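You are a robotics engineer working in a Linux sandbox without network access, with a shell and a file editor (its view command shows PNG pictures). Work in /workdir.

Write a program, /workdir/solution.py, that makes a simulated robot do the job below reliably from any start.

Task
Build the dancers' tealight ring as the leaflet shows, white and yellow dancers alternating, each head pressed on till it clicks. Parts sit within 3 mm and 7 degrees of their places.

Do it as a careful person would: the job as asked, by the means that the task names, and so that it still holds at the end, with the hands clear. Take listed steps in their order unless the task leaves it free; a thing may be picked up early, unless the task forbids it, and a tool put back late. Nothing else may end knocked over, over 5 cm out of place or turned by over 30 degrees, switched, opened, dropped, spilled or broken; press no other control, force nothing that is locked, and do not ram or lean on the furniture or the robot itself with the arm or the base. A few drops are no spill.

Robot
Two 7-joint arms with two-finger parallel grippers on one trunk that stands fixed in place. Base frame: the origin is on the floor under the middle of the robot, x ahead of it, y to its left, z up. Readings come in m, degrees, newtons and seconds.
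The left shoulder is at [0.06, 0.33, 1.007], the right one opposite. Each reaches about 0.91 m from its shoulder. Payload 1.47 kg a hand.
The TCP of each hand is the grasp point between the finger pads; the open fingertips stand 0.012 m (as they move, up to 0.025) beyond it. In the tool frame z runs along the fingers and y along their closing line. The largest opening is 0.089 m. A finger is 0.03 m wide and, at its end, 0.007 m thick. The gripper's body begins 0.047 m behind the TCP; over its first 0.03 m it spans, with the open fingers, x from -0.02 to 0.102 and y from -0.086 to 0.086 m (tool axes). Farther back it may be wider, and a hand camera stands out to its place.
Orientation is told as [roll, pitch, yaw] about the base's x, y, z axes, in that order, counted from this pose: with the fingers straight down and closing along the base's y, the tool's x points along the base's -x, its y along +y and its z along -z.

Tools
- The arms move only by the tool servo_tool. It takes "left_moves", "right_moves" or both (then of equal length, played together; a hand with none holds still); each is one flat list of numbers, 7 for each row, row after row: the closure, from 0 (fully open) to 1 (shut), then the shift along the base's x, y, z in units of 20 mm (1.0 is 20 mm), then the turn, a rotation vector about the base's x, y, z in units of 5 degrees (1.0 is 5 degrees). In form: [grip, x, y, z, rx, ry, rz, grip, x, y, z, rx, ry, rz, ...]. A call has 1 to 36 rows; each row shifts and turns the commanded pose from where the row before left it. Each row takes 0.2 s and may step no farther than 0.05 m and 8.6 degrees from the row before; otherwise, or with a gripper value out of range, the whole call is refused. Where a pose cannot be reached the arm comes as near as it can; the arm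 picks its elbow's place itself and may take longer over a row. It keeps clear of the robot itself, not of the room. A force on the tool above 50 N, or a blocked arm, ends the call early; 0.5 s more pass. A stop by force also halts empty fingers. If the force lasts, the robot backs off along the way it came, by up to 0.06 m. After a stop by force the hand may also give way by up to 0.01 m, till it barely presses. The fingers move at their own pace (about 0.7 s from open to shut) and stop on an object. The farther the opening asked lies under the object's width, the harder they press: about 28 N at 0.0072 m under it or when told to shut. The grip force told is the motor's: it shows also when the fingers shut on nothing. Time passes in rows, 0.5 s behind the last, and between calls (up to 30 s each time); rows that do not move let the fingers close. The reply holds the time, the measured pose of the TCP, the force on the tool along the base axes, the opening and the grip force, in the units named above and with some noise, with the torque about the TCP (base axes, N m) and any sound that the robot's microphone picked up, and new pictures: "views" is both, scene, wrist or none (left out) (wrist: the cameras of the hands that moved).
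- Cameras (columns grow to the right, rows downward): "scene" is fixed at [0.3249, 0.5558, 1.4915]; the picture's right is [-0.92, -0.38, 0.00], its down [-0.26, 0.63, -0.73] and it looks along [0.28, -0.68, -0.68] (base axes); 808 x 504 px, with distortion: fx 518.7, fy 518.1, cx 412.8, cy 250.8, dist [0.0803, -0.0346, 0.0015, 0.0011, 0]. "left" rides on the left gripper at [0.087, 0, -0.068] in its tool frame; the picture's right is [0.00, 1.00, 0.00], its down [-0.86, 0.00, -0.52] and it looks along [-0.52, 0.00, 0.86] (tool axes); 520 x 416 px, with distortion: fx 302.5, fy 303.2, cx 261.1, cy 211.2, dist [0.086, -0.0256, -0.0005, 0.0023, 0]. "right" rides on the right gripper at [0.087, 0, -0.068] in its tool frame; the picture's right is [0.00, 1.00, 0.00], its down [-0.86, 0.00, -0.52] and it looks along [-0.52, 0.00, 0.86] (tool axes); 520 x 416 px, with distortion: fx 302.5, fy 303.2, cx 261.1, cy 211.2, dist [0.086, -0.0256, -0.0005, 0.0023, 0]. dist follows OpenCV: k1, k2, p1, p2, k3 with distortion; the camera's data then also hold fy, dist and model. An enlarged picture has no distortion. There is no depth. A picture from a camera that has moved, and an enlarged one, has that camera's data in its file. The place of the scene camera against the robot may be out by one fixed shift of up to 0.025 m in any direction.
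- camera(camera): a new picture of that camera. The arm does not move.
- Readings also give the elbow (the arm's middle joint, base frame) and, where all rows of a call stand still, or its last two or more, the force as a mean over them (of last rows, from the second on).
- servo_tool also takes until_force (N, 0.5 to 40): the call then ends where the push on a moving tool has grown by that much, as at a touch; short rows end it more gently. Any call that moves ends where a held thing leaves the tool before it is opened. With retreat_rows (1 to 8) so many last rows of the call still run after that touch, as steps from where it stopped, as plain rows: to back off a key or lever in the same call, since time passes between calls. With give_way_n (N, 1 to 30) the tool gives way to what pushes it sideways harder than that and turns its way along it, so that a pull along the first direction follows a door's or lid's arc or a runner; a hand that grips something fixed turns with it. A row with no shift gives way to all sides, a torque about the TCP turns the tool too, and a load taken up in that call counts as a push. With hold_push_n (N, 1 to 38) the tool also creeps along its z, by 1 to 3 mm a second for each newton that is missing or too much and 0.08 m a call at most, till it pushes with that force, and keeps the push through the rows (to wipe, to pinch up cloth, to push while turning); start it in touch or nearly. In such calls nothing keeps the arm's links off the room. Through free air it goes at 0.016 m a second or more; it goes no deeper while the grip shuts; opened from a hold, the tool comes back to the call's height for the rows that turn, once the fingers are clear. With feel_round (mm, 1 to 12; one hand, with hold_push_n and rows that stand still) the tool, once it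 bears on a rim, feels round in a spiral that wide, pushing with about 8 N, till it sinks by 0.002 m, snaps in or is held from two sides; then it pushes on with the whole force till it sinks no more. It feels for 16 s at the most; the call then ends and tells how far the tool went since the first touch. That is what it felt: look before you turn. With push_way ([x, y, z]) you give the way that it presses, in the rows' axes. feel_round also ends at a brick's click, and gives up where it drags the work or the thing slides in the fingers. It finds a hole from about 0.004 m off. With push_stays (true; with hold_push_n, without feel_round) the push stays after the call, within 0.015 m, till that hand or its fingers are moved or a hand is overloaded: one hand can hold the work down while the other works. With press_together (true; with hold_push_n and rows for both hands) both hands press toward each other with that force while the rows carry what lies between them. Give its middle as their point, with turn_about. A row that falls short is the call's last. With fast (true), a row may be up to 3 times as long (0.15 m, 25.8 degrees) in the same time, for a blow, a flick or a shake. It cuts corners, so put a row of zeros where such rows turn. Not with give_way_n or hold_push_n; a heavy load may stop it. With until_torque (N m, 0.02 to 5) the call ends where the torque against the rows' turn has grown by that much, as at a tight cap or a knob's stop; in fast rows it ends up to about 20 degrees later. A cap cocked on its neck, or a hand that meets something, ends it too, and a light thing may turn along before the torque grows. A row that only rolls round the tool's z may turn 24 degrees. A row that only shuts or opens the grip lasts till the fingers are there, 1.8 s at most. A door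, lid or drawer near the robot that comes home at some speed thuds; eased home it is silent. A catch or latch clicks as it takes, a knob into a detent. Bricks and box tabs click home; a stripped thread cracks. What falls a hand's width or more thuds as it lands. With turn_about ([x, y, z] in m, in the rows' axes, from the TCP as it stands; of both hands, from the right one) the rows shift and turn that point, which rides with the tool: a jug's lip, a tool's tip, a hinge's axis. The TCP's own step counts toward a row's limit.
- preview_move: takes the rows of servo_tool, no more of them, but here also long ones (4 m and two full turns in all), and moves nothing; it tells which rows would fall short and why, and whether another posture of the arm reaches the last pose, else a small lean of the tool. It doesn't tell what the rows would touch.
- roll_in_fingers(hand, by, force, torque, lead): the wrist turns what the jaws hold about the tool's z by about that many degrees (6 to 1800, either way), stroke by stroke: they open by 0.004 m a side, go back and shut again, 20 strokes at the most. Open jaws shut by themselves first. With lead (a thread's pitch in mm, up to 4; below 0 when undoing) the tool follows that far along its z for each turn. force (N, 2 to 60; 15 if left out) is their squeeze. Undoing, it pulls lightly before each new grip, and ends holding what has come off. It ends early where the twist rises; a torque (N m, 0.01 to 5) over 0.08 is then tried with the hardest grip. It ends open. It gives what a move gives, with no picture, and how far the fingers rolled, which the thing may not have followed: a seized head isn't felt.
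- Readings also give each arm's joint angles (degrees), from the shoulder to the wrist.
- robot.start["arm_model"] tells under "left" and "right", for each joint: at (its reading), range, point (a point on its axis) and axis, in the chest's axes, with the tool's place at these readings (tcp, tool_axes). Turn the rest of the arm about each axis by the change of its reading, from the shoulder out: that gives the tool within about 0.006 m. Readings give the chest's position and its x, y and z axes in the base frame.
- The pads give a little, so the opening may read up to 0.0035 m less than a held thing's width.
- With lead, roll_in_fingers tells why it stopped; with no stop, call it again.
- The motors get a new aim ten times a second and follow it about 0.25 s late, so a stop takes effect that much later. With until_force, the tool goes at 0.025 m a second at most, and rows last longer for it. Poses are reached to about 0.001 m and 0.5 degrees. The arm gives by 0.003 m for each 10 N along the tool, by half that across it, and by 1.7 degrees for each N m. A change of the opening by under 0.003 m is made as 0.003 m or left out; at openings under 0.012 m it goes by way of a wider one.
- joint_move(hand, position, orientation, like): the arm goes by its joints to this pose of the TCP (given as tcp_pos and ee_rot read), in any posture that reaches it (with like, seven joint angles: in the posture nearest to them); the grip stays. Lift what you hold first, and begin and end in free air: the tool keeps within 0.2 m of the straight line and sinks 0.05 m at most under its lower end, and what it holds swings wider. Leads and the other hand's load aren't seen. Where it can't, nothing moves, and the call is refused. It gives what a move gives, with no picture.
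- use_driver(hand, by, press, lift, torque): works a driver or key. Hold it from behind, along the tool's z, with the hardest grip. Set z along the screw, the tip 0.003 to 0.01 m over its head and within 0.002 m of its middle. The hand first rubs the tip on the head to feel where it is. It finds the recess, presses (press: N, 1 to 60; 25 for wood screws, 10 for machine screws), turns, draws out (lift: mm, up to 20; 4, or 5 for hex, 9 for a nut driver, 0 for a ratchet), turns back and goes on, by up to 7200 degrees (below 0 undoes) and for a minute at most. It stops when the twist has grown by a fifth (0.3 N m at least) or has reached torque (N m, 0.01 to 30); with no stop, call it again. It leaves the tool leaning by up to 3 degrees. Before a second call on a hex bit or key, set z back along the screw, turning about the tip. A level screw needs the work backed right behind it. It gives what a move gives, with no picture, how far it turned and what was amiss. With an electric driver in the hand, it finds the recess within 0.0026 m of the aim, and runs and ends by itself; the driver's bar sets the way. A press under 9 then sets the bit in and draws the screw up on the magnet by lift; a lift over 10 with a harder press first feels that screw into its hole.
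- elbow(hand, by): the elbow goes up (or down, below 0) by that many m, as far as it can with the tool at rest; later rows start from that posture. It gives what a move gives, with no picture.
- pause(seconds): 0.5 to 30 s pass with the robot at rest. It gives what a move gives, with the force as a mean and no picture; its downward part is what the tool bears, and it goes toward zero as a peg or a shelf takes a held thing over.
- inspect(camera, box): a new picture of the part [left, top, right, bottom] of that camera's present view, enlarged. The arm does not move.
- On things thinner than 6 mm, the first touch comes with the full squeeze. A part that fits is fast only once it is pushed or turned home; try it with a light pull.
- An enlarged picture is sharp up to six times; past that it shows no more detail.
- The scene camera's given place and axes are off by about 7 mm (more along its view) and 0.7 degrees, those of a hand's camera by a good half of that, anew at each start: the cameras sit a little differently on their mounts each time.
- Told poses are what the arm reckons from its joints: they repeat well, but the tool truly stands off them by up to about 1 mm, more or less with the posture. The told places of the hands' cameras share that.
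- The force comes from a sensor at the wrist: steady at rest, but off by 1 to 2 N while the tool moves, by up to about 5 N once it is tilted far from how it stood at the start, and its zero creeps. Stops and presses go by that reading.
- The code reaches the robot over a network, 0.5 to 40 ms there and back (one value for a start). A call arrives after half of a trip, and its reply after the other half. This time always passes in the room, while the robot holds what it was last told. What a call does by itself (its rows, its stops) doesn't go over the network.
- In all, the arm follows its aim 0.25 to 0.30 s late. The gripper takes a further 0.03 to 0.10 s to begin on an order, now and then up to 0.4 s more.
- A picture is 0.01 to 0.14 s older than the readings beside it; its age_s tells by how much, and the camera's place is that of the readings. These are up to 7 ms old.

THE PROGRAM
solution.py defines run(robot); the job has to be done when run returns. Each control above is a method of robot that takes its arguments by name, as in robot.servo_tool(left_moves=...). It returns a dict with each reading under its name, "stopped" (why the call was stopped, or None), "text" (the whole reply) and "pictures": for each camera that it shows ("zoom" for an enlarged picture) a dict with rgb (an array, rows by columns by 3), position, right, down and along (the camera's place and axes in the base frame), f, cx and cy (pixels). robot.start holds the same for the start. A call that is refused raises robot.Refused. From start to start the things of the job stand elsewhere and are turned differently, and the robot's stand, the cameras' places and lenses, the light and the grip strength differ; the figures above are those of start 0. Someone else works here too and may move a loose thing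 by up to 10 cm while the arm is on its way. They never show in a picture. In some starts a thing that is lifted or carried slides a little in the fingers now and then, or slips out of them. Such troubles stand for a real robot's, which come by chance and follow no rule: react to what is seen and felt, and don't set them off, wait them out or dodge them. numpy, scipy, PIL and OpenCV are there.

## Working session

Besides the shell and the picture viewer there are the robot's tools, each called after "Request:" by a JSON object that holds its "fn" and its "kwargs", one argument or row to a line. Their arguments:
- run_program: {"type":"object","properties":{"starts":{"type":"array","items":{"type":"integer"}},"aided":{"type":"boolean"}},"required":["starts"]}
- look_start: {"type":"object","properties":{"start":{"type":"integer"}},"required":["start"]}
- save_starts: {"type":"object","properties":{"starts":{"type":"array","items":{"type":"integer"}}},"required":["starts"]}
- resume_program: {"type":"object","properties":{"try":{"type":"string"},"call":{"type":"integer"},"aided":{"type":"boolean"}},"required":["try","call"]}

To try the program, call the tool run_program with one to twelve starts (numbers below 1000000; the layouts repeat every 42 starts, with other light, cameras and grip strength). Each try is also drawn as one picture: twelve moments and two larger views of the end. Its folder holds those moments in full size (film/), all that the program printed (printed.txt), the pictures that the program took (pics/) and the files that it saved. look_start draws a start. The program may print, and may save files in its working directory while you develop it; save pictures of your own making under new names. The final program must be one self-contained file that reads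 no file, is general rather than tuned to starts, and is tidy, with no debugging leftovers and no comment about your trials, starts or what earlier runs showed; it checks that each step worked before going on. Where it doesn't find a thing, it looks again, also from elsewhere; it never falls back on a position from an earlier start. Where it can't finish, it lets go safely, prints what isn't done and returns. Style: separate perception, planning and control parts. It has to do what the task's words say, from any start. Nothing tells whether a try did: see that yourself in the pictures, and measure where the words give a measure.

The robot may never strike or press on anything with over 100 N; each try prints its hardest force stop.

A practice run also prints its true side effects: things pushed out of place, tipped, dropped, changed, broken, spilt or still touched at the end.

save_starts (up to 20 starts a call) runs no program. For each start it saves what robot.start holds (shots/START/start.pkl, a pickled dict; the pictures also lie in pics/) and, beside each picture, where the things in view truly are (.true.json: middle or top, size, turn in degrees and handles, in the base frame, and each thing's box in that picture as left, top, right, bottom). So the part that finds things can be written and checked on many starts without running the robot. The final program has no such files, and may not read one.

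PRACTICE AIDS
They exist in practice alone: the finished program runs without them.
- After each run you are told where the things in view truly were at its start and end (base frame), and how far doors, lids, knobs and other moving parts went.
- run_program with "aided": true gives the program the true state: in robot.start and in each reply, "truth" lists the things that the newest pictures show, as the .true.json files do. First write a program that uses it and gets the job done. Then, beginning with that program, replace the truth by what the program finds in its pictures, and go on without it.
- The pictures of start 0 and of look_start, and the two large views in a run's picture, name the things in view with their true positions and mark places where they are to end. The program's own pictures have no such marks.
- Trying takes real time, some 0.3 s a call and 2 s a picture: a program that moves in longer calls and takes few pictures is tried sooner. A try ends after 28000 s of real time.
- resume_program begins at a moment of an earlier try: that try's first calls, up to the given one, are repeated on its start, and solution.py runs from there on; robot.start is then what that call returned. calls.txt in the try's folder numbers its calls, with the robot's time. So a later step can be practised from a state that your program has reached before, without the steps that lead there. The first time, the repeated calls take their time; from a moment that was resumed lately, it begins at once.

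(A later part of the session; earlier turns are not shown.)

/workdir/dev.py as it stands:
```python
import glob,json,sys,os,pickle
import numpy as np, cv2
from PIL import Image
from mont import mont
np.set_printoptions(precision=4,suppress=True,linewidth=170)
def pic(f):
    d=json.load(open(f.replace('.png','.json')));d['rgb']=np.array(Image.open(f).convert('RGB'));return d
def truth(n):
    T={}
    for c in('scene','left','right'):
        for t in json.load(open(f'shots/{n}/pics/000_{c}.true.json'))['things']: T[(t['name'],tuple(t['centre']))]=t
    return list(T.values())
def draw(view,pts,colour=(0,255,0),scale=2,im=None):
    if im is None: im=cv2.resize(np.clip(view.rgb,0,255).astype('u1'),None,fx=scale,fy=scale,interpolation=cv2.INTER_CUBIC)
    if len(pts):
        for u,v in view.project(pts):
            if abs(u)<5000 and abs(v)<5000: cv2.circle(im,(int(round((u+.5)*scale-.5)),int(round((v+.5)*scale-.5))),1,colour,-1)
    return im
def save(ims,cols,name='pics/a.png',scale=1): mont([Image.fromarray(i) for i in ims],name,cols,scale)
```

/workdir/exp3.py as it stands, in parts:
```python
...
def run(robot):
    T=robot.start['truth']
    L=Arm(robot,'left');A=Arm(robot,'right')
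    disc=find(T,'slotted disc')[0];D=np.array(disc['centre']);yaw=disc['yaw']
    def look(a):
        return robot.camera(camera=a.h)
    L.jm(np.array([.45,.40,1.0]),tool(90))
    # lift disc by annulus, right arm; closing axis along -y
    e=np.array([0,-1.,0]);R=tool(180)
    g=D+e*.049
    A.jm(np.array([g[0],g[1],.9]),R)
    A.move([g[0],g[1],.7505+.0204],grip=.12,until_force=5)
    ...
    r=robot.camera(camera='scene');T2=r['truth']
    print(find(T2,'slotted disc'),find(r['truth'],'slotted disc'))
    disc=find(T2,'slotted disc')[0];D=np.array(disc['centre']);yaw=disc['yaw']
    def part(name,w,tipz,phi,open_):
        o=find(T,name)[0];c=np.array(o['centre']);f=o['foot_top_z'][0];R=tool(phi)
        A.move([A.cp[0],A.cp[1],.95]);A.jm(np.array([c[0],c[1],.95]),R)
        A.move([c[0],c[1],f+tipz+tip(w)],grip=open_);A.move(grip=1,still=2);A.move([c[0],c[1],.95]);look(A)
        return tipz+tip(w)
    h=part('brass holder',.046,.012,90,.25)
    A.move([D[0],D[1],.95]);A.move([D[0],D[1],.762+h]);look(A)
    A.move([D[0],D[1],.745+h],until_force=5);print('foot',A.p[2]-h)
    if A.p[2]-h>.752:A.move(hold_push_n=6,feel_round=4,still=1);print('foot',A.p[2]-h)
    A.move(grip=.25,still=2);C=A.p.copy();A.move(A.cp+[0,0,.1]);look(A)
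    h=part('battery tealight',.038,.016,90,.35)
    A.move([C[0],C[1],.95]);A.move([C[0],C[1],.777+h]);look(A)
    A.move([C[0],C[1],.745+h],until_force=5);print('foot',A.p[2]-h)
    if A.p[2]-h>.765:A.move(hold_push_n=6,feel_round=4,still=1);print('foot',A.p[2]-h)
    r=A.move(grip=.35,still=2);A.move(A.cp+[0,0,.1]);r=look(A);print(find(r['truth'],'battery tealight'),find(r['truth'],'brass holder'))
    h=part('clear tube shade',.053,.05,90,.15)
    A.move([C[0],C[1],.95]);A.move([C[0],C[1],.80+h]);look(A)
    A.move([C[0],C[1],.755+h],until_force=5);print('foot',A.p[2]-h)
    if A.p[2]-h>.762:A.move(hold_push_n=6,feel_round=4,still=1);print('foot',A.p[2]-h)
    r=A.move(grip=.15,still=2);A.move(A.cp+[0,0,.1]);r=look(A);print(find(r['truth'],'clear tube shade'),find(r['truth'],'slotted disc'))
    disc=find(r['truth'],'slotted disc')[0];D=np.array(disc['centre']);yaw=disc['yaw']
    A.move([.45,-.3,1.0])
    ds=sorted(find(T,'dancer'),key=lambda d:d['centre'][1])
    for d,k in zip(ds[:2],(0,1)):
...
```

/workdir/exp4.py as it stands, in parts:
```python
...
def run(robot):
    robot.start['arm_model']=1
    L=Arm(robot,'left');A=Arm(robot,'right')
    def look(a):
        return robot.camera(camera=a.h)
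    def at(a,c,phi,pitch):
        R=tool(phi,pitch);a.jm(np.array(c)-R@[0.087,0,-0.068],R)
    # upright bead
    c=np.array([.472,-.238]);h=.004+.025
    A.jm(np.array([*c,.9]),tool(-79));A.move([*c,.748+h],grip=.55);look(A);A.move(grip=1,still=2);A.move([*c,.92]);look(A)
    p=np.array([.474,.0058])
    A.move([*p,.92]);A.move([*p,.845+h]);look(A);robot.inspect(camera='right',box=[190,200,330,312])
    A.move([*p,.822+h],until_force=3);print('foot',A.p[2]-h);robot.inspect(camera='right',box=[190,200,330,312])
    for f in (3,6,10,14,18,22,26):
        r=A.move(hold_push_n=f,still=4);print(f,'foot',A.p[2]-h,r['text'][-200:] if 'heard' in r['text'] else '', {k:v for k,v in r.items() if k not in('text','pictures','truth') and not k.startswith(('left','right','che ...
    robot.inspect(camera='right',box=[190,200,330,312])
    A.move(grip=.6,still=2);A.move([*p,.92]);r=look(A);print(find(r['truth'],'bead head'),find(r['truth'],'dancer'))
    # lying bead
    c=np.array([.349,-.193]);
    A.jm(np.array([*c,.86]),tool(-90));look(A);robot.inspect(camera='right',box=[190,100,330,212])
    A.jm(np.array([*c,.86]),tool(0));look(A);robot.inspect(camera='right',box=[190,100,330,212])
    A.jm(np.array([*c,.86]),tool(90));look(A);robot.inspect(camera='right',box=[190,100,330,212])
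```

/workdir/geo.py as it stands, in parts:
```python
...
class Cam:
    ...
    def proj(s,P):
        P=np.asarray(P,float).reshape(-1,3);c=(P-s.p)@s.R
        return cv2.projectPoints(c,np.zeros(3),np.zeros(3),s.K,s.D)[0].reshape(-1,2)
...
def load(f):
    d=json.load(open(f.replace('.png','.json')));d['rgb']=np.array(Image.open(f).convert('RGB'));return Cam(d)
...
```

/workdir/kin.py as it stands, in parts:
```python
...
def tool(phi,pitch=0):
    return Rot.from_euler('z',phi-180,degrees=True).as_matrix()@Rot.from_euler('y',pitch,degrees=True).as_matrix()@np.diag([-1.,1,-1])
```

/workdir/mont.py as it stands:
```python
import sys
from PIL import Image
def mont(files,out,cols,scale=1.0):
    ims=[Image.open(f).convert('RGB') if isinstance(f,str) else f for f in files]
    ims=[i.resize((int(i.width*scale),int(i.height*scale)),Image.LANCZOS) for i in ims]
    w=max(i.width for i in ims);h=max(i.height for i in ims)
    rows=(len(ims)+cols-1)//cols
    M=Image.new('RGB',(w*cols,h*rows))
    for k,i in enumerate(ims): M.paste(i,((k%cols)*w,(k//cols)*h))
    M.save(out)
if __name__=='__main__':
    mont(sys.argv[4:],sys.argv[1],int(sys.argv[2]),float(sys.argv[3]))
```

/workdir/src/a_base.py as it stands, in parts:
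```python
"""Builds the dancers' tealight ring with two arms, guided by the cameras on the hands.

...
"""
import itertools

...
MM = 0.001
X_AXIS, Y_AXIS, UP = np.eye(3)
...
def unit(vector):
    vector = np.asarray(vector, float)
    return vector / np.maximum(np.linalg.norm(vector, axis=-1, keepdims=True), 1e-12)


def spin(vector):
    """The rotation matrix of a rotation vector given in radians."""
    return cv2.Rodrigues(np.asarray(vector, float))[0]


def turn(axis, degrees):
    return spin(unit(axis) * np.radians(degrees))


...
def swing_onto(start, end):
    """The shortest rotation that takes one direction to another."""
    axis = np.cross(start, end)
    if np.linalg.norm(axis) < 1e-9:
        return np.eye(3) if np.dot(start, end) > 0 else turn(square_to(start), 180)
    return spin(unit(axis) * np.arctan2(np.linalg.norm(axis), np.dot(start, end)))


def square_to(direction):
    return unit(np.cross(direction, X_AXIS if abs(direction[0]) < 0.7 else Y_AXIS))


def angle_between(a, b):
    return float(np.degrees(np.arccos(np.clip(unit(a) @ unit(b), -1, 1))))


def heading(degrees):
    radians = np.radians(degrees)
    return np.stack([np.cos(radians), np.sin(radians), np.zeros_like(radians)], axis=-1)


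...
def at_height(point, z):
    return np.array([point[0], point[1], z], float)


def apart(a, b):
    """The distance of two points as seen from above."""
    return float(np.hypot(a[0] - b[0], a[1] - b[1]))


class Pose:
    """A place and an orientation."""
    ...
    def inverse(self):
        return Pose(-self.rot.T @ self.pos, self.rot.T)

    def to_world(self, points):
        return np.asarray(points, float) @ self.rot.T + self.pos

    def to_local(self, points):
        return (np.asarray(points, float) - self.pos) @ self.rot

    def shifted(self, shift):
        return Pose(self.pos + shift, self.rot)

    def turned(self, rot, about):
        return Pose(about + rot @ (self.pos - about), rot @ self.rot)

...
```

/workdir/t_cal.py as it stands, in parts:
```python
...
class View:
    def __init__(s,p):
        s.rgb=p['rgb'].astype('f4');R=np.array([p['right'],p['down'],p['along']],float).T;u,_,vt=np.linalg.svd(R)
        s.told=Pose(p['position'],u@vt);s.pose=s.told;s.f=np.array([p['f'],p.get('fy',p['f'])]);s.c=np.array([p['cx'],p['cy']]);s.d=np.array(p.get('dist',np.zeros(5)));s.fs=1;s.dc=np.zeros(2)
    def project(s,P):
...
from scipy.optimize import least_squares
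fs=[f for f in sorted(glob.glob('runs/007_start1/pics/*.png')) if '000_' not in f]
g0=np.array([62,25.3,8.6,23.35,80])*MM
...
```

View /workdir/pics/a.png

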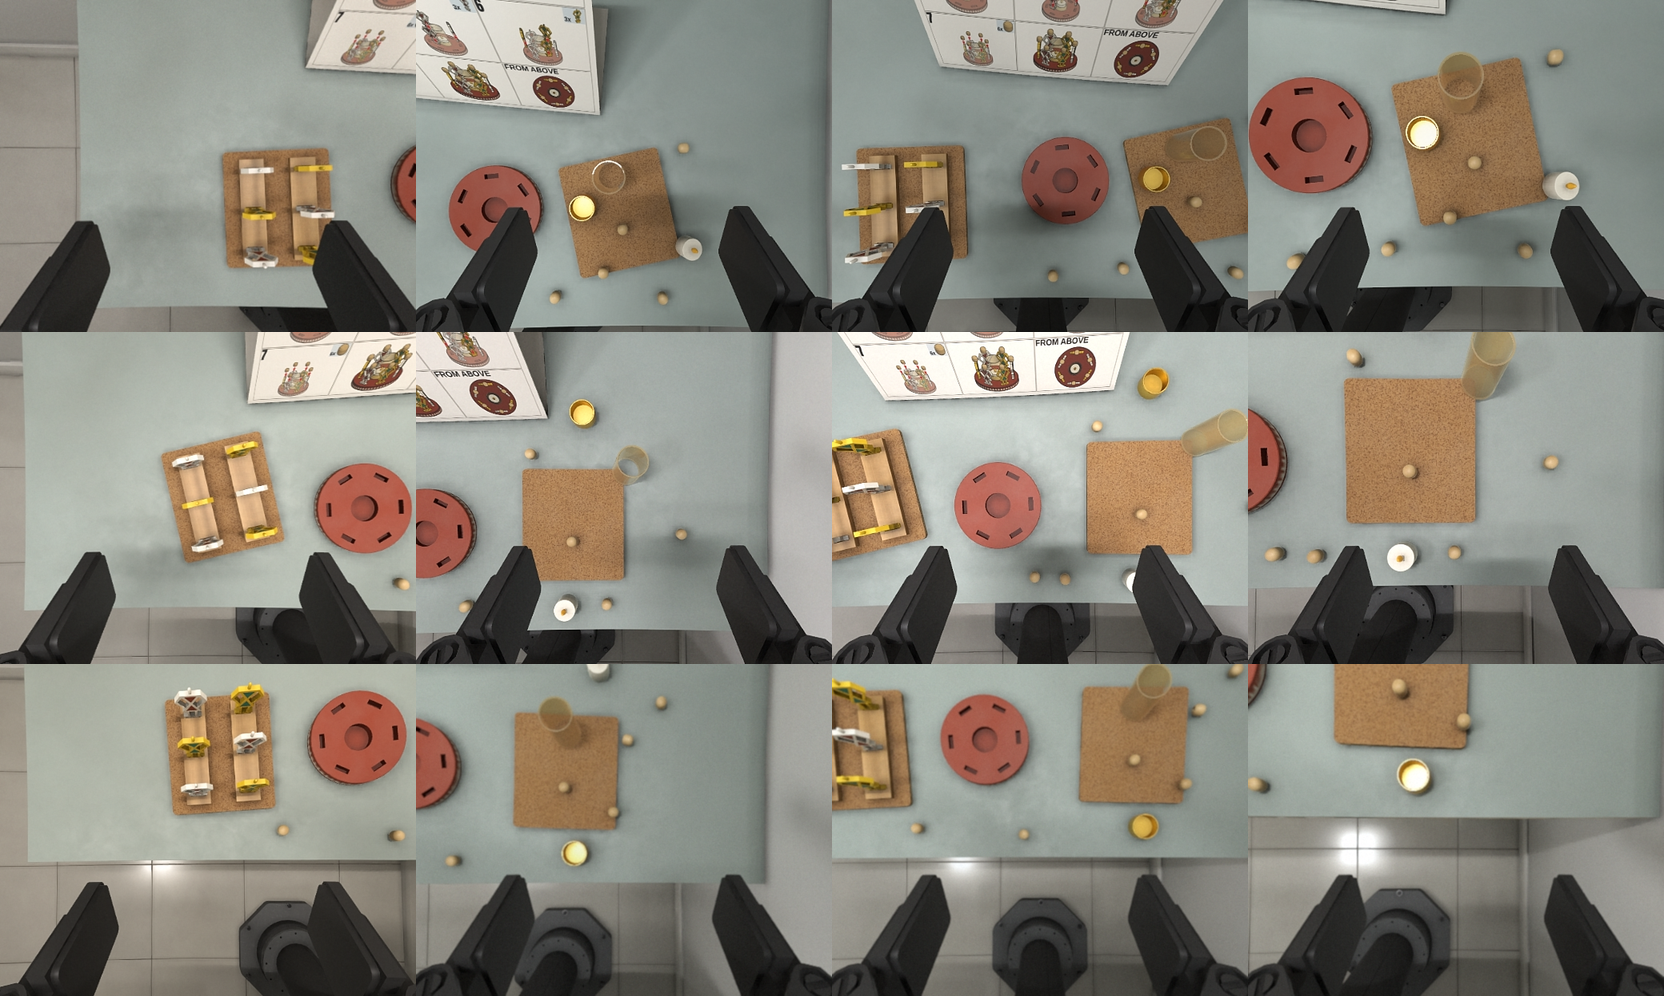

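```bash
cd /workdir && cat > src/b_shapes.py <<'E'


# ======================================================================================
# Shapes: the parts, the leaflet and the hand. A part's origin is the middle of its foot.
# ======================================================================================

TABLE = 0.740
MAT = TABLE + 8 * MM
CLUTTER = TABLE + 105 * MM


def ring(radius, z, count):
    """Points on a level circle, with its directions there."""
    angles = np.arange(count) * 360 / count
    return heading(angles) * radius + UP * z, heading(angles + 90)


def dotted(starts, ends, step):
    """Points spread on straight pieces, with the pieces' directions."""
    starts, ways = np.asarray(starts, float), np.subtract(ends, starts)
    counts = np.maximum(1, np.linalg.norm(ways, axis=1) // step).astype(int)
    piece = np.repeat(np.arange(len(starts)), counts)
    share = np.concatenate([(np.arange(count) + 0.5) / count for count in counts])
    return starts[piece] + share[:, None] * ways[piece], unit(ways)[piece]


def dotted_loop(corners, step):
    return dotted(corners, np.roll(corners, -1, axis=0), step)


def joined(pieces):
    return tuple(np.concatenate(column) for column in zip(*pieces))


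def silhouette(vertices, eye, count):
    """The outline of a convex body as seen from the eye."""
    rays = vertices - eye
    ahead = unit(rays.mean(axis=0))
    right = square_to(ahead)
    flat = rays @ np.array([right, np.cross(ahead, right)]).T / (rays @ ahead)[:, None]
    loop = cv2.convexHull(flat.astype(np.float32), returnPoints=False)[:, 0]
    loop = np.append(loop, loop[0])
    run = np.append(0, np.cumsum(np.linalg.norm(np.diff(flat[loop], axis=0), axis=1)))

    def at(shares):
        return np.stack([np.interp(shares % 1 * run[-1], run, column)
                         for column in vertices[loop].T], axis=1)

    shares = np.arange(count) / count
    return at(shares), unit(at(shares + 0.2 / count) - at(shares - 0.2 / count))


def lathe(profile, count):
    return np.concatenate([ring(radius * MM, z * MM, count)[0] for radius, z in profile])


def box_skin(low, high, step):
    """Points on the faces of a box."""
    sides = [np.linspace(a, b, int(np.ceil((b - a) / step)) + 1) for a, b in zip(low, high)]
    grid = np.stack(np.meshgrid(*sides, indexing="ij"), axis=-1).reshape(-1, 3)
    return grid[(np.isclose(grid, low) | np.isclose(grid, high)).any(axis=1)]


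class Shape:
    """What the cameras and the planner need to know of a thing.

    edges(eye) gives the points and directions of the lines seen from a place, and
    spots(eye) points that have the thing's own colour. tints bounds that colour: the
    logarithms of red and of blue over green, less those of the table top.
    """

    def __init__(self, name, width, height, cloud, tints):
        self.name, self.width, self.height = name, width * MM, height * MM
        self.cloud, self.tints = cloud, np.array(tints, float)
        self.middle = UP * self.height / 2

    def resting(self, rot):
        """The pose, turned so, on a floor at height zero with the middle over the origin."""
        return Pose(at_height(-rot @ self.middle, -(self.cloud @ rot[2]).min()), rot)


class Round(Shape):
    """A turned part, given in mm by its outline, the circles on its top and a tip on it."""

    def __init__(self, name, outline, circles, tints, spot_radius, tip=()):
        corners = np.array([(0, 0, 0), *((r, 0, z) for r, z in (*outline, *tip)),
                            (0, 0, (tip or outline)[-1][1])], float)
        dense = np.vstack([corners, dotted(corners[:-1], corners[1:], 2.0)[0]])
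        cloud = np.concatenate([ring(r * MM, z * MM, max(1, int(3.2 * r)))[0] for r, _, z in dense])
        super().__init__(name, 2 * corners[:, 0].max(), outline[-1][1], cloud, tints)
        self.body = lathe(outline, 60)
        self.tip = lathe(tip, 16) if tip else None
        self.circles, self.spot_radius = circles, spot_radius * MM

    def edges(self, eye):
        pieces = [silhouette(self.body, eye, 56)]
        if eye[2] > self.height:
            pieces += [ring(radius * MM, self.height, 36) for radius in self.circles]
            if self.tip is not None:
                pieces.append(silhouette(self.tip, eye, 10))
        return joined(pieces)

    def spots(self, eye):
        ahead = unit(eye - self.middle)
        return self.middle + ring(self.spot_radius, 0, 8)[0] @ swing_onto(UP, ahead).T

    def standing(self):
        return [np.eye(3)]

    def toppled(self):
        return [turn(heading(yaw), 90) for yaw in range(0, 360, 15)] + [turn(X_AXIS, 180)]


class Disc(Shape):
    SLOT_RADIUS, SLOT_LENGTH, SLOT_WIDTH = 61 * MM, 24.8 * MM, 8.4 * MM
    RECESS_RADIUS, DEPTH = 23.4 * MM, 10 * MM

    def __init__(self):
        outline = [(80, 0), (80, 18), *((radius, 18) for radius in range(78, 23, -2))]
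        super().__init__("disc", 160, 18, lathe(outline, 240), [(0.45, 1.6), (-0.6, 0.15)])
        half = np.array([(1, 1, 0), (-1, 1, 0), (-1, -1, 0), (1, -1, 0)]) / 2
        mouth = half * (self.SLOT_LENGTH, self.SLOT_WIDTH, 0) + UP * self.DEPTH
        self.lines = joined([ring(self.width / 2, self.height, 72),
                             ring(self.RECESS_RADIUS, self.height, 30),
                             *(dotted_loop(self.slot(k).to_world(mouth), 2.7 * MM)
                               for k in range(6))])

    def slot(self, index):
        """The pose of a dancer that stands in this slot."""
        foot = at_height(heading(60.0 * index) * self.SLOT_RADIUS, self.height - self.DEPTH)
        return Pose(foot, turn(UP, 60.0 * index + 90))

    def edges(self, eye):
        return self.lines

    def spots(self, eye):
        return ring(42 * MM, self.height, 12)[0]

    def standing(self):
        return [turn(UP, yaw) for yaw in range(0, 60, 5)]


class Dancer(Shape):
    """A flat figure: x runs along its width, y through its thickness."""

    THICKNESS, SHOULDERS = 8 * MM, 76 * MM
    HALF_OUTLINE = [(12, 0), (12, 10), (16, 10), (16, 14), (8.1, 14), (8.9, 30), (15.8, 30),
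                    (11, 39), (25.9, 58.6), (15.8, 76)]
    ARM_WINDOW = [(9.1, 41.8), (21.4, 58.8), (13.6, 72), (2.5, 53)]
    LEG_WINDOW = [(4.1, 14), (4.9, 30), (-4.9, 30), (-4.1, 14)]
    INLAYS = [[(9.6, 33.4), (0, 49), (-9.6, 33.4)], [(9.6, 72.6), (-9.6, 72.6), (0, 57)]]

    def __init__(self, name, tints):
        def mirrored(corners):
            return [(-x, z) for x, z in reversed(corners)]

        def in_space(corners):
            return np.array([(x, 0, z) for x, z in corners]) * MM

        outline = self.HALF_OUTLINE + mirrored(self.HALF_OUTLINE)
        cuts = [outline, self.ARM_WINDOW, mirrored(self.ARM_WINDOW), self.LEG_WINDOW]
        self.solid = np.zeros((400, 320), np.uint8)
        cv2.fillPoly(self.solid, [np.rint(np.array(cut) * 4 + (160, 40)).astype(np.int32)
                                  for cut in cuts], 1)
        self.solid = cv2.erode(self.solid, np.ones((3, 3), np.uint8))
        self.cut = joined([dotted_loop(in_space(cut), 4 * MM) for cut in cuts])
        self.inlay = joined([dotted_loop(in_space(inlay), 3 * MM) for inlay in self.INLAYS])
        self.side = Y_AXIS * self.THICKNESS / 2
        corners = in_space(outline)
        self.across = dotted(corners - self.side, corners + self.side, 2.6 * MM)
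        self.peg = lathe([(2.5, 76), (2.5, 84.5), (1.8, 86.3), (0.5, 87)], 16)
        rim = np.vstack([corners, dotted_loop(corners, 1.5 * MM)[0]])
        cloud = np.vstack([rim + share * self.side for share in (-1, -0.5, 0, 0.5, 1)] + [self.peg])
        super().__init__(name, 52, 87, cloud, tints)

    def edges(self, eye):
        near = self.side * np.sign(eye[1])
        pieces = [(self.cut[0] + near, self.cut[1]), (self.cut[0] - near, self.cut[1]), self.across]
        if abs(eye[1]) > 0.15 * np.linalg.norm(eye - self.middle):
            pieces.append((self.inlay[0] + near, self.inlay[1]))
        peg = silhouette(self.peg, eye, 14)
        points, ways = joined(pieces + [tuple(column[peg[0][:, 2] > 78 * MM] for column in peg)])
        seen = ~self.hides(points, eye)
        return points[seen], ways[seen]

    def hides(self, points, eye):
        steps = np.geomspace(1 * MM, 70 * MM, 22)[:, None]
        path = points[:, None] + unit(eye - points)[:, None] * steps
        columns = np.clip(path[..., 0] / MM * 4 + 160.5, 0, 319).astype(int)
        rows = np.clip(path[..., 2] / MM * 4 + 40.5, 0, 399).astype(int)
        within = np.abs(path[..., 1]) < self.THICKNESS / 2 + 1e-6
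        return (within & (self.solid[rows, columns] > 0)).any(axis=1)

    def spots(self, eye):
        upper = np.array([(6, 0, 75), (12, 0, 75), (17.5, 0, 69), (21, 0, 63)]) * MM
        return np.vstack([upper, upper * (-1, 1, 1)]) + self.side * np.sign(eye[1]) / 2

    def standing(self):
        return [turn(UP, yaw) for yaw in range(0, 180, 10)]

    def toppled(self):
        return [turn(UP, yaw) @ turn(X_AXIS, 90) for yaw in range(0, 360, 10)]


class Leaflet(Shape):
    """The stand's sloping sheet: y runs along its lower edge and x points behind it."""

    SHEET, LEAN = (0.42, 0.30), 35

    def __init__(self):
        width, length = self.SHEET
        rise = turn(Y_AXIS, self.LEAN) @ UP * length
        self.corners = np.array([Y_AXIS * width / 2 * side + rise * top
                                 for side, top in ((1, 0), (-1, 0), (-1, 1), (1, 1))])
        across, up = np.meshgrid(np.arange(-width / 2, width / 2, 1.4 * MM), np.linspace(0, 1, 200))
        sheet = across.reshape(-1, 1) * Y_AXIS + up.reshape(-1, 1) * rise
        prop = sheet * (-1, 1, 1) + X_AXIS * 2 * rise[0]
        super().__init__("leaflet", width / MM, rise[2] / MM, np.vstack([sheet, prop]),
                         [(0.03, 0.3), (-0.15, 0.1)])
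        self.lines = dotted_loop(self.corners, 12 * MM)

    def edges(self, eye):
        return self.lines

    def spots(self, eye):
        centre = self.corners.mean(axis=0)
        return centre + 0.93 * (dotted_loop(self.corners, 50 * MM)[0] - centre)

    def standing(self):
        return [turn(UP, yaw) for yaw in range(-45, 46, 3)]


DISC, LEAFLET = Disc(), Leaflet()
HOLDER = Round("holder", [(23, 0), (23, 24)], [23, 20.3], [(0.1, 0.9), (-2.5, -0.3)], 17)
TEALIGHT = Round("tealight", [(19, 0), (19, 27)], [19], [(0.02, 0.35), (-0.3, 0.1)], 13,
                 tip=[(2.5, 27), (4.3, 34), (0.5, 45)])
TUBE = Round("tube", [(26.5, 0), (26.5, 75)], [26.5, 24.3], [(0.05, 0.65), (-0.8, -0.08)], 15)
HEAD = Round("head", [(5.2, 0), (7.8, 2.2), (9.5, 6), (9.5, 13), (7.8, 16.8), (4.5, 19)], [],
             [(0.17, 0.5), (-0.7, -0.15)], 4.5)
WHITE = Dancer("white dancer", [(0.0, 0.3), (-0.3, 0.12)])
YELLOW = Dancer("yellow dancer", [(0.1, 0.6), (-2.5, -0.6)])
NEEDED = {HOLDER: 1, TEALIGHT: 1, TUBE: 1, WHITE: 3, YELLOW: 3, HEAD: 6}


class Thing:
    """A shape at a pose; score tells how well the pictures bore it out."""

    def __init__(self, shape, pose, score=0.0):
        self.shape, self.pose, self.score = shape, pose, score

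    @property
    def middle(self):
        return self.pose.to_world(self.shape.middle)

    @property
    def cloud(self):
        return self.pose.to_world(self.shape.cloud)

    @property
    def lean(self):
        return angle_between(self.pose.axis, UP)


WIDEST = 0.0888
CAMERA = Pose((0.087, 0, -0.068), np.array([(0, 1, 0), (-0.857, 0, -0.515), (-0.515, 0, 0.857)]).T)


def fingertips(opening):
    """How far the fingertips stand beyond the tool's point; they swing on 55 mm links."""
    return float(np.sqrt(0.055 ** 2 - (opening / 2 - 0.009) ** 2) - 0.030)


def finger_boxes(opening):
    """Boxes round both fingers and their links, in the tool's frame, each as two corners."""
    pad, tip = opening / 2 / MM, fingertips(opening) / MM
    boxes = [((-12, pad, tip - 3), (12, pad + 7, tip)),
             ((-16, pad, tip - 45), (16, pad + 7, tip - 3)),
             ((-9, pad + 7, tip - 45), (9, pad + 14, tip - 8)),
             ((-16, pad, tip - 70), (16, pad + 23, tip - 40)),
             ((-12, 10, -75), (12, pad + 36, tip - 54)),
             ((-12, 10, -80), (12, 62 + 0.56 * pad, -38))]
    boxes = np.array(boxes) * MM
    return np.concatenate([boxes, np.sort(boxes * (1, -1, 1), axis=1)])


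BODY_BOXES = np.array([((-31, -55, -150), (41, 55, -44)), ((-60, -24, -120), (-27, 24, -76)),
                       ((66, -28, -105), (106, 28, -58)), ((30, -12, -150), (90, 12, -90))]) * MM


@functools.lru_cache(maxsize=None)
def hand_points(opening):
    """Points on the hand's skin, in the tool's frame."""
    fingers = [box_skin(*box, 7 * MM) for box in finger_boxes(opening)]
    return np.vstack(fingers + [box_skin(*box, 16 * MM) for box in BODY_BOXES])
E
sed -i 's/^import itertools/import copy\nimport functools\nimport itertools/' src/a_base.py
cat > src/c_view.py <<'E'


# ======================================================================================
# Perception: shapes are laid over the hands' pictures and moved till their edges agree.
# ======================================================================================

class Eye:
    """What has been learnt of one hand's camera: how it sits, and how it shows the table."""

    def __init__(self):
        self.mount = Pose()
        self.table_tint = np.zeros(2)


class View:
    """One picture with its lens, and the hand that took it."""

    def __init__(self, picture, eye, tool, opening):
        axes = np.array([picture[name] for name in ("right", "down", "along")], float).T
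        told = Pose(picture["position"], Rotation.from_matrix(axes).as_matrix())
        self.eye, self.tool, self.on_tool = eye, tool, tool.inverse() @ told
        self.rgb = np.asarray(picture["rgb"], np.float32)
        self.focal = np.array([picture["f"], picture.get("fy", picture["f"])])
        self.centre = np.array([picture["cx"], picture["cy"]])
        self.bend = np.array(picture.get("dist", np.zeros(5)), float)
        self.fields = {}
        self.free = np.ones(self.rgb.shape[:2], np.uint8)
        for low, high in finger_boxes(opening):
            self.cover(tool.to_world(box_skin(low - 3 * MM, high + 3 * MM, 0.02)))

    @property
    def pose(self):
        return self.tool @ self.on_tool @ self.eye.mount

    def cover(self, points):
        """Rules out the part of the picture that a convex body hides."""
        local = self.pose.to_local(points)
        local = local[local[:, 2] > 15 * MM]
        if len(local) > 2:
            hull = cv2.convexHull(np.rint(self.pixels(local)).astype(np.int32))
            cv2.fillConvexPoly(self.free, hull, 0)

    def behind(self, clouds):
        view = copy.copy(self)
        view.free = self.free.copy()
        for cloud in clouds:
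            view.cover(cloud)
        return view

    def between_fingers(self):
        """The view for what its own hand holds, which the fingers do not hide."""
        view = copy.copy(self)
        view.free = np.ones_like(self.free)
        return view

    def pixels(self, local):
        depth = np.maximum(local[..., 2], 1e-3)
        x, y = local[..., 0] / depth, local[..., 1] / depth
        if self.bend.any():
            k1, k2, p1, p2 = self.bend[:4]
            square = np.minimum(x * x + y * y, 2.0)
            gain = 1 + square * (k1 + k2 * square)
            x, y = (x * gain + 2 * p1 * x * y + p2 * (square + 2 * x * x),
                    y * gain + 2 * p2 * x * y + p1 * (square + 2 * y * y))
        return np.stack([x, y], axis=-1) * self.focal + self.centre

    def project(self, points):
        return self.pixels(self.pose.to_local(points))

    def cells(self, pixels):
        """The nearest rows and columns, and which of the pixels are in plain sight."""
        height, width = self.free.shape
        columns = np.clip(pixels[..., 0] + 0.5, 0, width - 1).astype(np.intp)
        rows = np.clip(pixels[..., 1] + 0.5, 0, height - 1).astype(np.intp)
        inside = (columns > 1) & (columns < width - 2) & (rows > 1) & (rows < height - 2)
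        return rows, columns, inside & (self.free[rows, columns] > 0)

    def scale(self, point):
        """Pixels to the metre at a point."""
        return self.focal[0] / max(self.pose.to_local(point)[2], 0.05)

    def sample(self, pixels):
        pixels = pixels.astype(np.float32)
        return cv2.remap(self.rgb, pixels[..., 0], pixels[..., 1], cv2.INTER_CUBIC,
                         borderMode=cv2.BORDER_REPLICATE)

    def tints(self, points):
        """The colour at the points, measured against the table's, and which are in sight."""
        if "tint" not in self.fields:
            light = np.log(cv2.GaussianBlur(self.rgb, (0, 0), 1.0) + 4)
            self.fields["tint"] = light[..., ::2] - light[..., 1:2]
        rows, columns, seen = self.cells(self.project(points))
        return self.fields["tint"][rows, columns] - self.eye.table_tint, seen

    def grain(self, blur):
        """How the lines run near each pixel: their normal's doubled angle as a complex number."""
        blur = max(0.7, round(blur * 2) / 2)
        if blur not in self.fields:
            light = cv2.GaussianBlur(np.log(self.rgb + 25), (0, 0), 0.4 + 0.25 * blur)
            dx, dy = (cv2.Scharr(light, cv2.CV_32F, *order) / 32 for order in ((1, 0), (0, 1)))
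            xx, yy, xy = (cv2.GaussianBlur((a * b).sum(axis=2), (0, 0), blur)
                          for a, b in ((dx, dx), (dy, dy), (dx, dy)))
            self.fields[blur] = (xx - yy + 2j * xy) / (xx + yy + 4e-4 / (1 + blur))
        return self.fields[blur]

    def lines_at(self, local, ways):
        """The pixels of points on lines, in the camera's frame, and the lines' normals there."""
        pixels = self.pixels(local)
        along = unit(self.pixels(local + 1e-4 * ways) - pixels)
        return pixels, along[:, ::-1] * (-1, 1)

    def edge_offsets(self, pixels, normals, reach):
        """How far along each normal the likeliest edge lies, and where there is one."""
        steps = np.arange(-np.ceil(reach) - 1.5, np.ceil(reach) + 1.6, 0.5)
        track = pixels[:, None] + steps[:, None] * normals[:, None]
        sideways = normals[:, None, ::-1] * (-1, 1)
        colours = sum(self.sample(track + k * sideways) for k in (-1.2, 0, 1.2)) / 3
        slope = np.linalg.norm(colours[:, 2:] - colours[:, :-2], axis=2)
        before, here, after = slope[:, :-2], slope[:, 1:-1], slope[:, 2:]
        steps = steps[2:-2]
        worth = np.sqrt(here) * np.exp(-(steps / reach) ** 2 / 2)
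        worth[(here <= before) | (here < after) | (here < 3)] = 0
        best = np.arange(len(pixels)), worth.argmax(axis=1)
        curve = np.minimum(before[best] - 2 * here[best] + after[best], -1e-6)
        offsets = steps[best[1]] + np.clip((before[best] - after[best]) / curve, -1, 1) / 4
        return offsets, (worth[best] > 0) & self.cells(pixels)[2]


def agreement(shape, views, pose, shifts, slack, most=400):
    """For each shift of a pose, how well the shape's edges run along lines in the pictures.

    1 is a perfect match and 0 is chance; slack is how far off an edge may lie.
    """
    total, weight = np.zeros(len(shifts)), np.zeros(len(shifts))
    central = pose.shifted(shifts.mean(axis=0))
    for view in views:
        camera = view.pose
        on_camera = camera.inverse() @ central
        points, ways = shape.edges(central.to_local(camera.pos))
        keep = np.linspace(0, len(points) - 1, min(most, len(points))).astype(int)
        local = on_camera.to_world(points[keep])
        _, normals = view.lines_at(local, ways[keep] @ on_camera.rot.T)
        moves = (shifts - shifts.mean(axis=0)) @ camera.rot
        rows, columns, seen = view.cells(view.pixels(local + moves[:, None]))
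        field = view.grain(slack * view.scale(central.to_world(shape.middle)))
        match = (field[rows, columns] * (normals[:, 0] - 1j * normals[:, 1]) ** 2).real
        total += (match * seen).mean(axis=1)
        weight += seen.mean(axis=1)
    return total / np.maximum(weight + 0.05, 0.5)


def coloured(shape, views, pose, shifts):
    """For each shift of a pose, the share of the shape's spots that have its colour."""
    right, count = np.zeros(len(shifts)), np.zeros(len(shifts))
    central = pose.shifted(shifts.mean(axis=0))
    for view in views:
        spots = pose.to_world(shape.spots(central.to_local(view.pose.pos)))
        tints, seen = view.tints(spots + shifts[:, None])
        fitting = ((tints >= shape.tints[:, 0]) & (tints <= shape.tints[:, 1])).all(axis=-1)
        right += (fitting & seen).sum(axis=1)
        count += seen.sum(axis=1)
    return right / np.maximum(count, 4)


NO_SHIFT = np.zeros((1, 3))


def judged(shape, views, pose, slack=0.5 * MM):
    """The thing at a pose, scored by its edges; the wrong colour lowers the score."""
    edges = agreement(shape, views, pose, NO_SHIFT, slack)[0]
    colour = coloured(shape, views, pose, NO_SHIFT)[0]
    return Thing(shape, pose, float(edges * min(1.0, colour / 0.5)))


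def align(shape, views, cameras, spreads, reaches):
    """Finds the numbers that lay a shape's edges best on the pictures' edges.

    cameras(numbers) gives each view's camera in the shape's frame. spreads tells how far
    each number may stray from zero, and reaches how far edges are sought in each round.
    """
    spreads = np.asarray(spreads, float)
    loose = np.diag(spreads)[spreads > 0]
    state = np.zeros(len(loose))
    for reach in reaches:
        now = cameras(state @ loose)
        nudged = [cameras((state + 1e-3 * step) @ loose) for step in np.eye(len(loose))]
        slopes, gaps, bounds = [], [], []
        for k, view in enumerate(views):
            points, ways = shape.edges(now[k].pos)
            pixels, normals = view.lines_at(now[k].to_local(points), ways @ now[k].rot)
            span = np.clip(reach * view.focal[0] / np.linalg.norm(now[k].pos - shape.middle), 1.5, 25)
            offsets, found = view.edge_offsets(pixels, normals, span)
            moved = np.array([view.pixels(other[k].to_local(points)) for other in nudged])
            slopes.append(((moved - pixels) * normals).sum(axis=2).T[found] / 1e-3)
            gaps.append(offsets[found])
            bounds.append(np.full(found.sum(), span / 4))
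        slopes, gaps, bounds = map(np.concatenate, (slopes, gaps, bounds))
        step = np.zeros(len(state))
        for widen in (4, 2, 1, 1, 1):
            weights = 0.25 / ((widen * bounds) ** 2 + (gaps - slopes @ step) ** 2)
            step = np.linalg.solve(slopes.T * weights @ slopes + np.eye(len(state)),
                                   slopes.T @ (weights * gaps) - state)
        state += step
    return state @ loose


def refined(shape, views, pose, shift, twist, reach=3 * MM, axes=np.eye(3)):
    """Fits a thing's pose; shift and twist bound the change along and about the axes."""
    middle = pose.to_world(shape.middle)

    def changed(numbers):
        return pose.turned(spin(axes @ numbers[3:]), middle).shifted(axes @ numbers[:3])

    def cameras(numbers):
        back = changed(numbers).inverse()
        return [back @ place for place in places]

    places = [view.pose for view in views]
    spreads = np.append(np.ones(3) * shift, np.radians(np.ones(3) * twist))
    reaches = np.geomspace(reach, 0.5 * MM, 6).tolist() + [0.5 * MM]
    return judged(shape, views, changed(align(shape, views, cameras, spreads, reaches)))


def level_grid(low, high, step):
    xs, ys = np.meshgrid(np.arange(low[0], high[0], step), np.arange(low[1], high[1], step),
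                         indexing="ij")
    return np.stack([xs, ys, np.zeros_like(xs)], axis=-1)


def searched(shape, views, poses, low, high, step, count):
    """The best places, well apart, for a shape in any of the poses shifted over a rectangle."""
    found = []
    tile = 30 * step
    for corner in level_grid(low, high, tile).reshape(-1, 3):
        grid = level_grid(corner, np.minimum(corner[:2] + tile, high[:2]), step).reshape(-1, 3)
        for pose in poses:
            centre = pose.to_world(shape.middle) + grid.mean(axis=0)
            near = [view for view in views if angle_between(view.pose.axis, centre - view.pose.pos) < 55]
            shifts = grid[coloured(shape, near, pose, grid) > 0.35]
            if len(shifts):
                scores = agreement(shape, near, pose, shifts, 0.5 * step, most=70)
                found += [Thing(shape, pose.shifted(shifts[k]), scores[k])
                          for k in np.argsort(-scores)[:12]]
    return distinct(found, count, 4 * step)


def distinct(things, count, gap):
    """The best few things that lie at least a gap apart."""
    kept, middles = [], np.empty((0, 3))
    for thing in sorted(things, key=lambda thing: -thing.score):
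        if len(kept) == count:
            break
        if not (np.linalg.norm((middles - thing.middle)[:, :2], axis=1) < gap).any():
            kept.append(thing)
            middles = np.vstack([middles, thing.middle])
    return kept
E
cat > build.sh <<'E'
cd /workdir; cat src/[a-z]_*.py > ${1:-solution.py}
E
cat > dv.py <<'E'
from dev import *
import time
exec(''.join(open(f).read() for f in sorted(glob.glob('/workdir/src/[a-z]_*.py'))))
def view_of(f,eye,opening=WIDEST):
    p=pic(f);told=Pose(p['position'],Rotation.from_matrix(np.array([p['right'],p['down'],p['along']]).T).as_matrix())
    return View(p,eye,told@CAMERA.inverse(),opening)
def overlay(v,things,scale=2,colour=(0,255,0)):
    im=draw(v,[],scale=scale)
    for t in things:
        P=t.pose.to_world(t.shape.edges(t.pose.to_local(v.pose.pos))[0]);P=P[v.pose.to_local(P)[:,2]>.02];draw(v,P,colour,scale,im)
    return im
SH={'slotted disc':DISC,'dancer':WHITE,'brass holder':HOLDER,'battery tealight':TEALIGHT,'clear tube shade':TUBE,'bead head':HEAD}
def true_thing(t):
    s=SH[t['name']];R=turn(UP,t['yaw']+(30 if s is DISC else 0));c=np.array(t['centre'])
    return Thing(s,Pose(at_height(c,t['foot_top_z'][0] if t['tilt']<45 else c[2]-.0095),R))
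E
cat > t1.py <<'E'
from dv import *
from scipy.optimize import least_squares
# disc geometry with outer radius and height fixed
fs=[f for f in sorted(glob.glob('runs/007_start1/pics/*.png')) if '000_' not in f]
for files in(fs[:6],fs[6:12]):
    eye=Eye();V=[view_of(f,eye) for f in files]
    D0=Pose([.492,.018,.74],turn(UP,-43))
    def cameras(x):
        m=Pose(x[:3],spin(x[3:6]));back=Pose(D0.pos+x[6:9],turn(UP,np.degrees(x[9]))@D0.rot).inverse()
        return [back@v.tool@v.on_tool@m for v in V]
    t=time.time()
    x=align(DISC,V,cameras,[.006]*3+[.01]*3+[.01,.01,.0007,.05],[.008,.006,.004,.003,.002,.001,.001,.0005,.0005])
    print(time.time()-t,x[:3]*1e3,np.degrees(x[3:6]),x[6:9]*1e3,np.degrees(x[9]))
    C=cameras(x);P,T=DISC.lines;out=[]
    for v,c in zip(V,C):
        px,n=v.lines_at(c.to_local(P),T@c.rot);o,ok=v.edge_offsets(px,n,3)
        N=np.cross(T,UP);k=((v.pixels(c.to_local(P+N*1e-4))-px)*n).sum(1)/1e-4
        out.append(np.where(ok,o/k*1e3,np.nan))
    out=np.array(out);r=np.linalg.norm(P[:,:2],axis=1);N=np.cross(T,UP);rad=(N*unit(P*[1,1,0])).sum(1);idx=np.arange(len(P))
    print('rim',np.nanmedian(out[:,:72]),'recess',np.nanmedian(out[:,72:102]))
    s=idx>=102
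    print('slot outer',np.nanmedian(out[:,s&(rad>.8)]),'inner',np.nanmedian(out[:,s&(rad<-.8)]),'ends',np.nanmedian(out[:,s&(abs(rad)<.5)]), 'signs',r[s&(rad>.8)].mean(),r[s&(rad<-.8)].mean())
E
python3 t1.py
```

```text
0.07136368751525879 [ 2.5006  0.6624 -6.1926] [-0.2738  0.3221 -0.1131] [ 0.4419 -0.2277 -2.0618] 0.010131276766353564
rim -0.18567517211462847 recess -0.06219411710238177
slot outer 0.18035669769463114 inner -0.027132584028001998 ends -0.07493029335536056 signs 0.06558617395038392 0.05724255908492619
0.0767984390258789 [-1.3198  0.2709 -3.257 ] [ 0.0643 -0.0823  0.2566] [ 0.3581 -0.3013 -0.4411] -0.1877674683350376
rim -0.10710323088813653 recess -0.0727625230256339
slot outer 0.1653004438652646 inner -0.04084434724390084 ends -0.11562404315728542 signs 0.06558617395038392 0.05724255908492619
```

```bash
cd /workdir && cat > t2.py <<'E'
from dv import *
import geo
from scipy.optimize import least_squares
c=geo.load('start0/pics/000_scene.png')
px=np.array([(203,351),(325,212),(245,91),(68,211)],float)
def corners(x):
    W,L,lean=x[3:6];rise=turn(Y_AXIS,lean)@UP*L
    C=np.array([Y_AXIS*W/2*s+rise*t for s,t in((1,0),(-1,0),(-1,1),(1,1))])
    return Pose([x[0],x[1],.742],turn(UP,x[2])).to_world(C)
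r=least_squares(lambda x:(c.proj(corners(x))-px).ravel(),[.85,0,0,.42,.3,30]);print(r.x,r.fun)
# colour stats
for n in (2,6,8,12,14,16,17,18):
    fs=[f for f in sorted(glob.glob(f'runs/008_start{n}/pics/*.png')) if '000_' not in f and 'zoom' not in f]
    E={'left':Eye(),'right':Eye()};V=[view_of(f,E['left' if 'left' in f else 'right']) for f in fs]
    for h,e in E.items():
        G=level_grid([.55,-.45],[.9,.6],.005).reshape(-1,3)+UP*TABLE
        t=np.vstack([(lambda a:a[0][a[1]])(v.tints(G)) for v in V if v.eye is e]);m=np.median(t,0)
        for k in range(5): m=np.median(t[np.linalg.norm(t-m,axis=1)<.06],0)
        e.table_tint=m;near=t[np.linalg.norm(t-m,axis=1)<.08]
        print(n,h,m.round(3),near.std(0).round(3),end=' | ')
    print()
    st={}
    for t in truth(n):
        th=true_thing(t)
        for v in V:
            a,s=v.tints(th.pose.to_world(th.shape.spots(th.pose.to_local(v.pose.pos))))
            if s.all():st.setdefault(th.shape.name,[]).append(np.median(a,0))
    print('   ',{k:(np.min(a,0).round(2).tolist(),np.max(a,0).round(2).tolist()) for k,a in st.items() if 'dancer' not in k})
E
python3 t2.py
```

```text
[ 0.8711 -0.021  -0.2939  0.4199  0.3033 29.4106] [-0.245   0.2001  0.245  -0.1278 -0.2768  0.0105  0.2489 -0.0965]
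2 left [-0.079 -0.015] [0.023 0.006] | 2 right [-0.067 -0.02 ] [0.023 0.008] | 
    {'disc': ([0.58, -0.14], [0.65, -0.09]), 'holder': ([0.08, -0.54], [0.22, -0.42]), 'tealight': ([0.06, -0.05], [0.08, -0.03]), 'tube': ([0.04, -0.23], [0.14, -0.08]), 'head': ([-0.0, -0.32], [0.32, -0.0])}
6 left [-0.039 -0.049] [0.019 0.005] | 6 right [-0.066 -0.032] [0.023 0.006] | 
    {'disc': ([0.61, -0.14], [0.65, -0.11]), 'holder': ([0.11, -0.72], [0.3, -0.21]), 'tealight': ([0.09, -0.06], [0.1, -0.05]), 'tube': ([0.3, -0.37], [0.34, -0.35]), 'head': ([0.12, -0.33], [0.29, -0.15])}
8 left [-0.036 -0.047] [0.029 0.006] | 8 right [-0.046 -0.049] [0.025 0.006] | 
    {'disc': ([0.59, -0.15], [0.66, -0.1]), 'holder': ([0.27, -0.73], [0.27, -0.73]), 'tealight': ([0.06, -0.07], [0.1, -0.07]), 'tube': ([0.32, -0.38], [0.34, -0.35]), 'head': ([0.18, -0.31], [0.24, -0.22])}
12 left [-0.034 -0.056] [0.027 0.005] | 12 right [-0.039 -0.029] [0.024 0.007] | 
    {'disc': ([0.58, -0.15], [0.66, -0.1]), 'holder': ([0.18, -0.85], [0.31, -0.63]), 'tealight': ([0.05, -0.02], [0.06, -0.02]), 'tube': ([0.08, -0.3], [0.18, -0.11]), 'head': ([0.14, -0.29], [0.23, -0.16])}
14 left [-0.048 -0.029] [0.023 0.006] | 14 right [-0.069 -0.023] [0.026 0.006] | 
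    {'disc': ([0.59, -0.15], [0.66, -0.11]), 'holder': ([0.09, -0.74], [0.29, -0.08]), 'tealight': ([0.07, -0.02], [0.08, -0.02]), 'tube': ([0.14, -0.25], [0.14, -0.25]), 'head': ([0.09, -0.32], [0.28, -0.1])}
16 left [-0.025 -0.074] [0.008 0.005] | 16 right [-0.057 -0.046] [0.008 0.007] | 
    {'disc': ([0.63, -0.17], [0.68, -0.13]), 'holder': ([0.1, -0.72], [0.27, -0.19]), 'tube': ([0.29, -0.41], [0.34, -0.35]), 'head': ([0.15, -0.31], [0.23, -0.19])}
17 left [-0.063 -0.048] [0.021 0.005] | 17 right [ 0.053 -0.054] [0.038 0.011] | 
    {'disc': ([0.49, -0.14], [0.59, -0.09]), 'holder': ([0.18, -0.74], [0.18, -0.74]), 'tube': ([0.17, -0.35], [0.26, -0.35]), 'head': ([0.07, -0.3], [0.15, -0.07])}
18 left [-0.056 -0.019] [0.024 0.006] | 18 right [-0.022 -0.057] [0.019 0.007] | 
    {'disc': ([0.59, -0.1], [0.59, -0.1]), 'holder': ([0.31, -0.83], [0.31, -0.83]), 'tealight': ([0.08, -0.05], [0.09, -0.04]), 'tube': ([0.09, -0.2], [0.15, -0.14]), 'head': ([0.19, -0.32], [0.25, -0.23])}
```

```bash
cd /workdir && sed -i 's/SHEET, LEAN = (0.42, 0.30), 35/SHEET, LEAN = (0.42, 0.30), 30/; s/61 \* MM, 24.8 \* MM, 8.4 \* MM/61.1 * MM, 24.6 * MM, 8.55 * MM/; s/RECESS_RADIUS, DEPTH = 23.4/RECESS_RADIUS, DEPTH = 23.35/' src/b_shapes.py && cat > t3.py <<'E'
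from dv import *
ims=[]
for n in (2,12,17):
    fs=[f for f in sorted(glob.glob(f'runs/008_start{n}/pics/*.png')) if '000_' not in f and 'zoom' not in f]
    for f in fs[:2]:
        v=view_of(f,Eye());G=level_grid([.55,-.45],[.9,.6],.005).reshape(-1,3)+UP*TABLE
        t,s=v.tints(G);t=t[s];m=np.median(t[t[:,0]<np.percentile(t[:,0],30)],0)
        for k in range(5): m=np.median(t[np.linalg.norm(t-m,axis=1)<.03],0)
        print(m,t[np.linalg.norm(t-m,axis=1)<.04].std(0))
        T=v.fields['tint']-m
        ims.append(cv2.applyColorMap(np.clip((T[...,0]+.05)/.5*255,0,255).astype('u1'),cv2.COLORMAP_TURBO)[...,::-1]*v.free[...,None])
        ims.append(cv2.applyColorMap(np.clip((-T[...,1]+.05)/.6*255,0,255).astype('u1'),cv2.COLORMAP_TURBO)[...,::-1]*v.free[...,None])
save(ims,4,scale=.8)
E
python3 t3.py
```

```text
[-0.0788 -0.0146] [0.0058 0.0053]
[-0.0672 -0.019 ] [0.006  0.0042]
[-0.0342 -0.0559] [0.0048 0.0038]
[-0.0402 -0.0285] [0.0055 0.0044]
[-0.0628 -0.0476] [0.0051 0.0042]
[-0.0236 -0.0461] [0.0067 0.0048]
```

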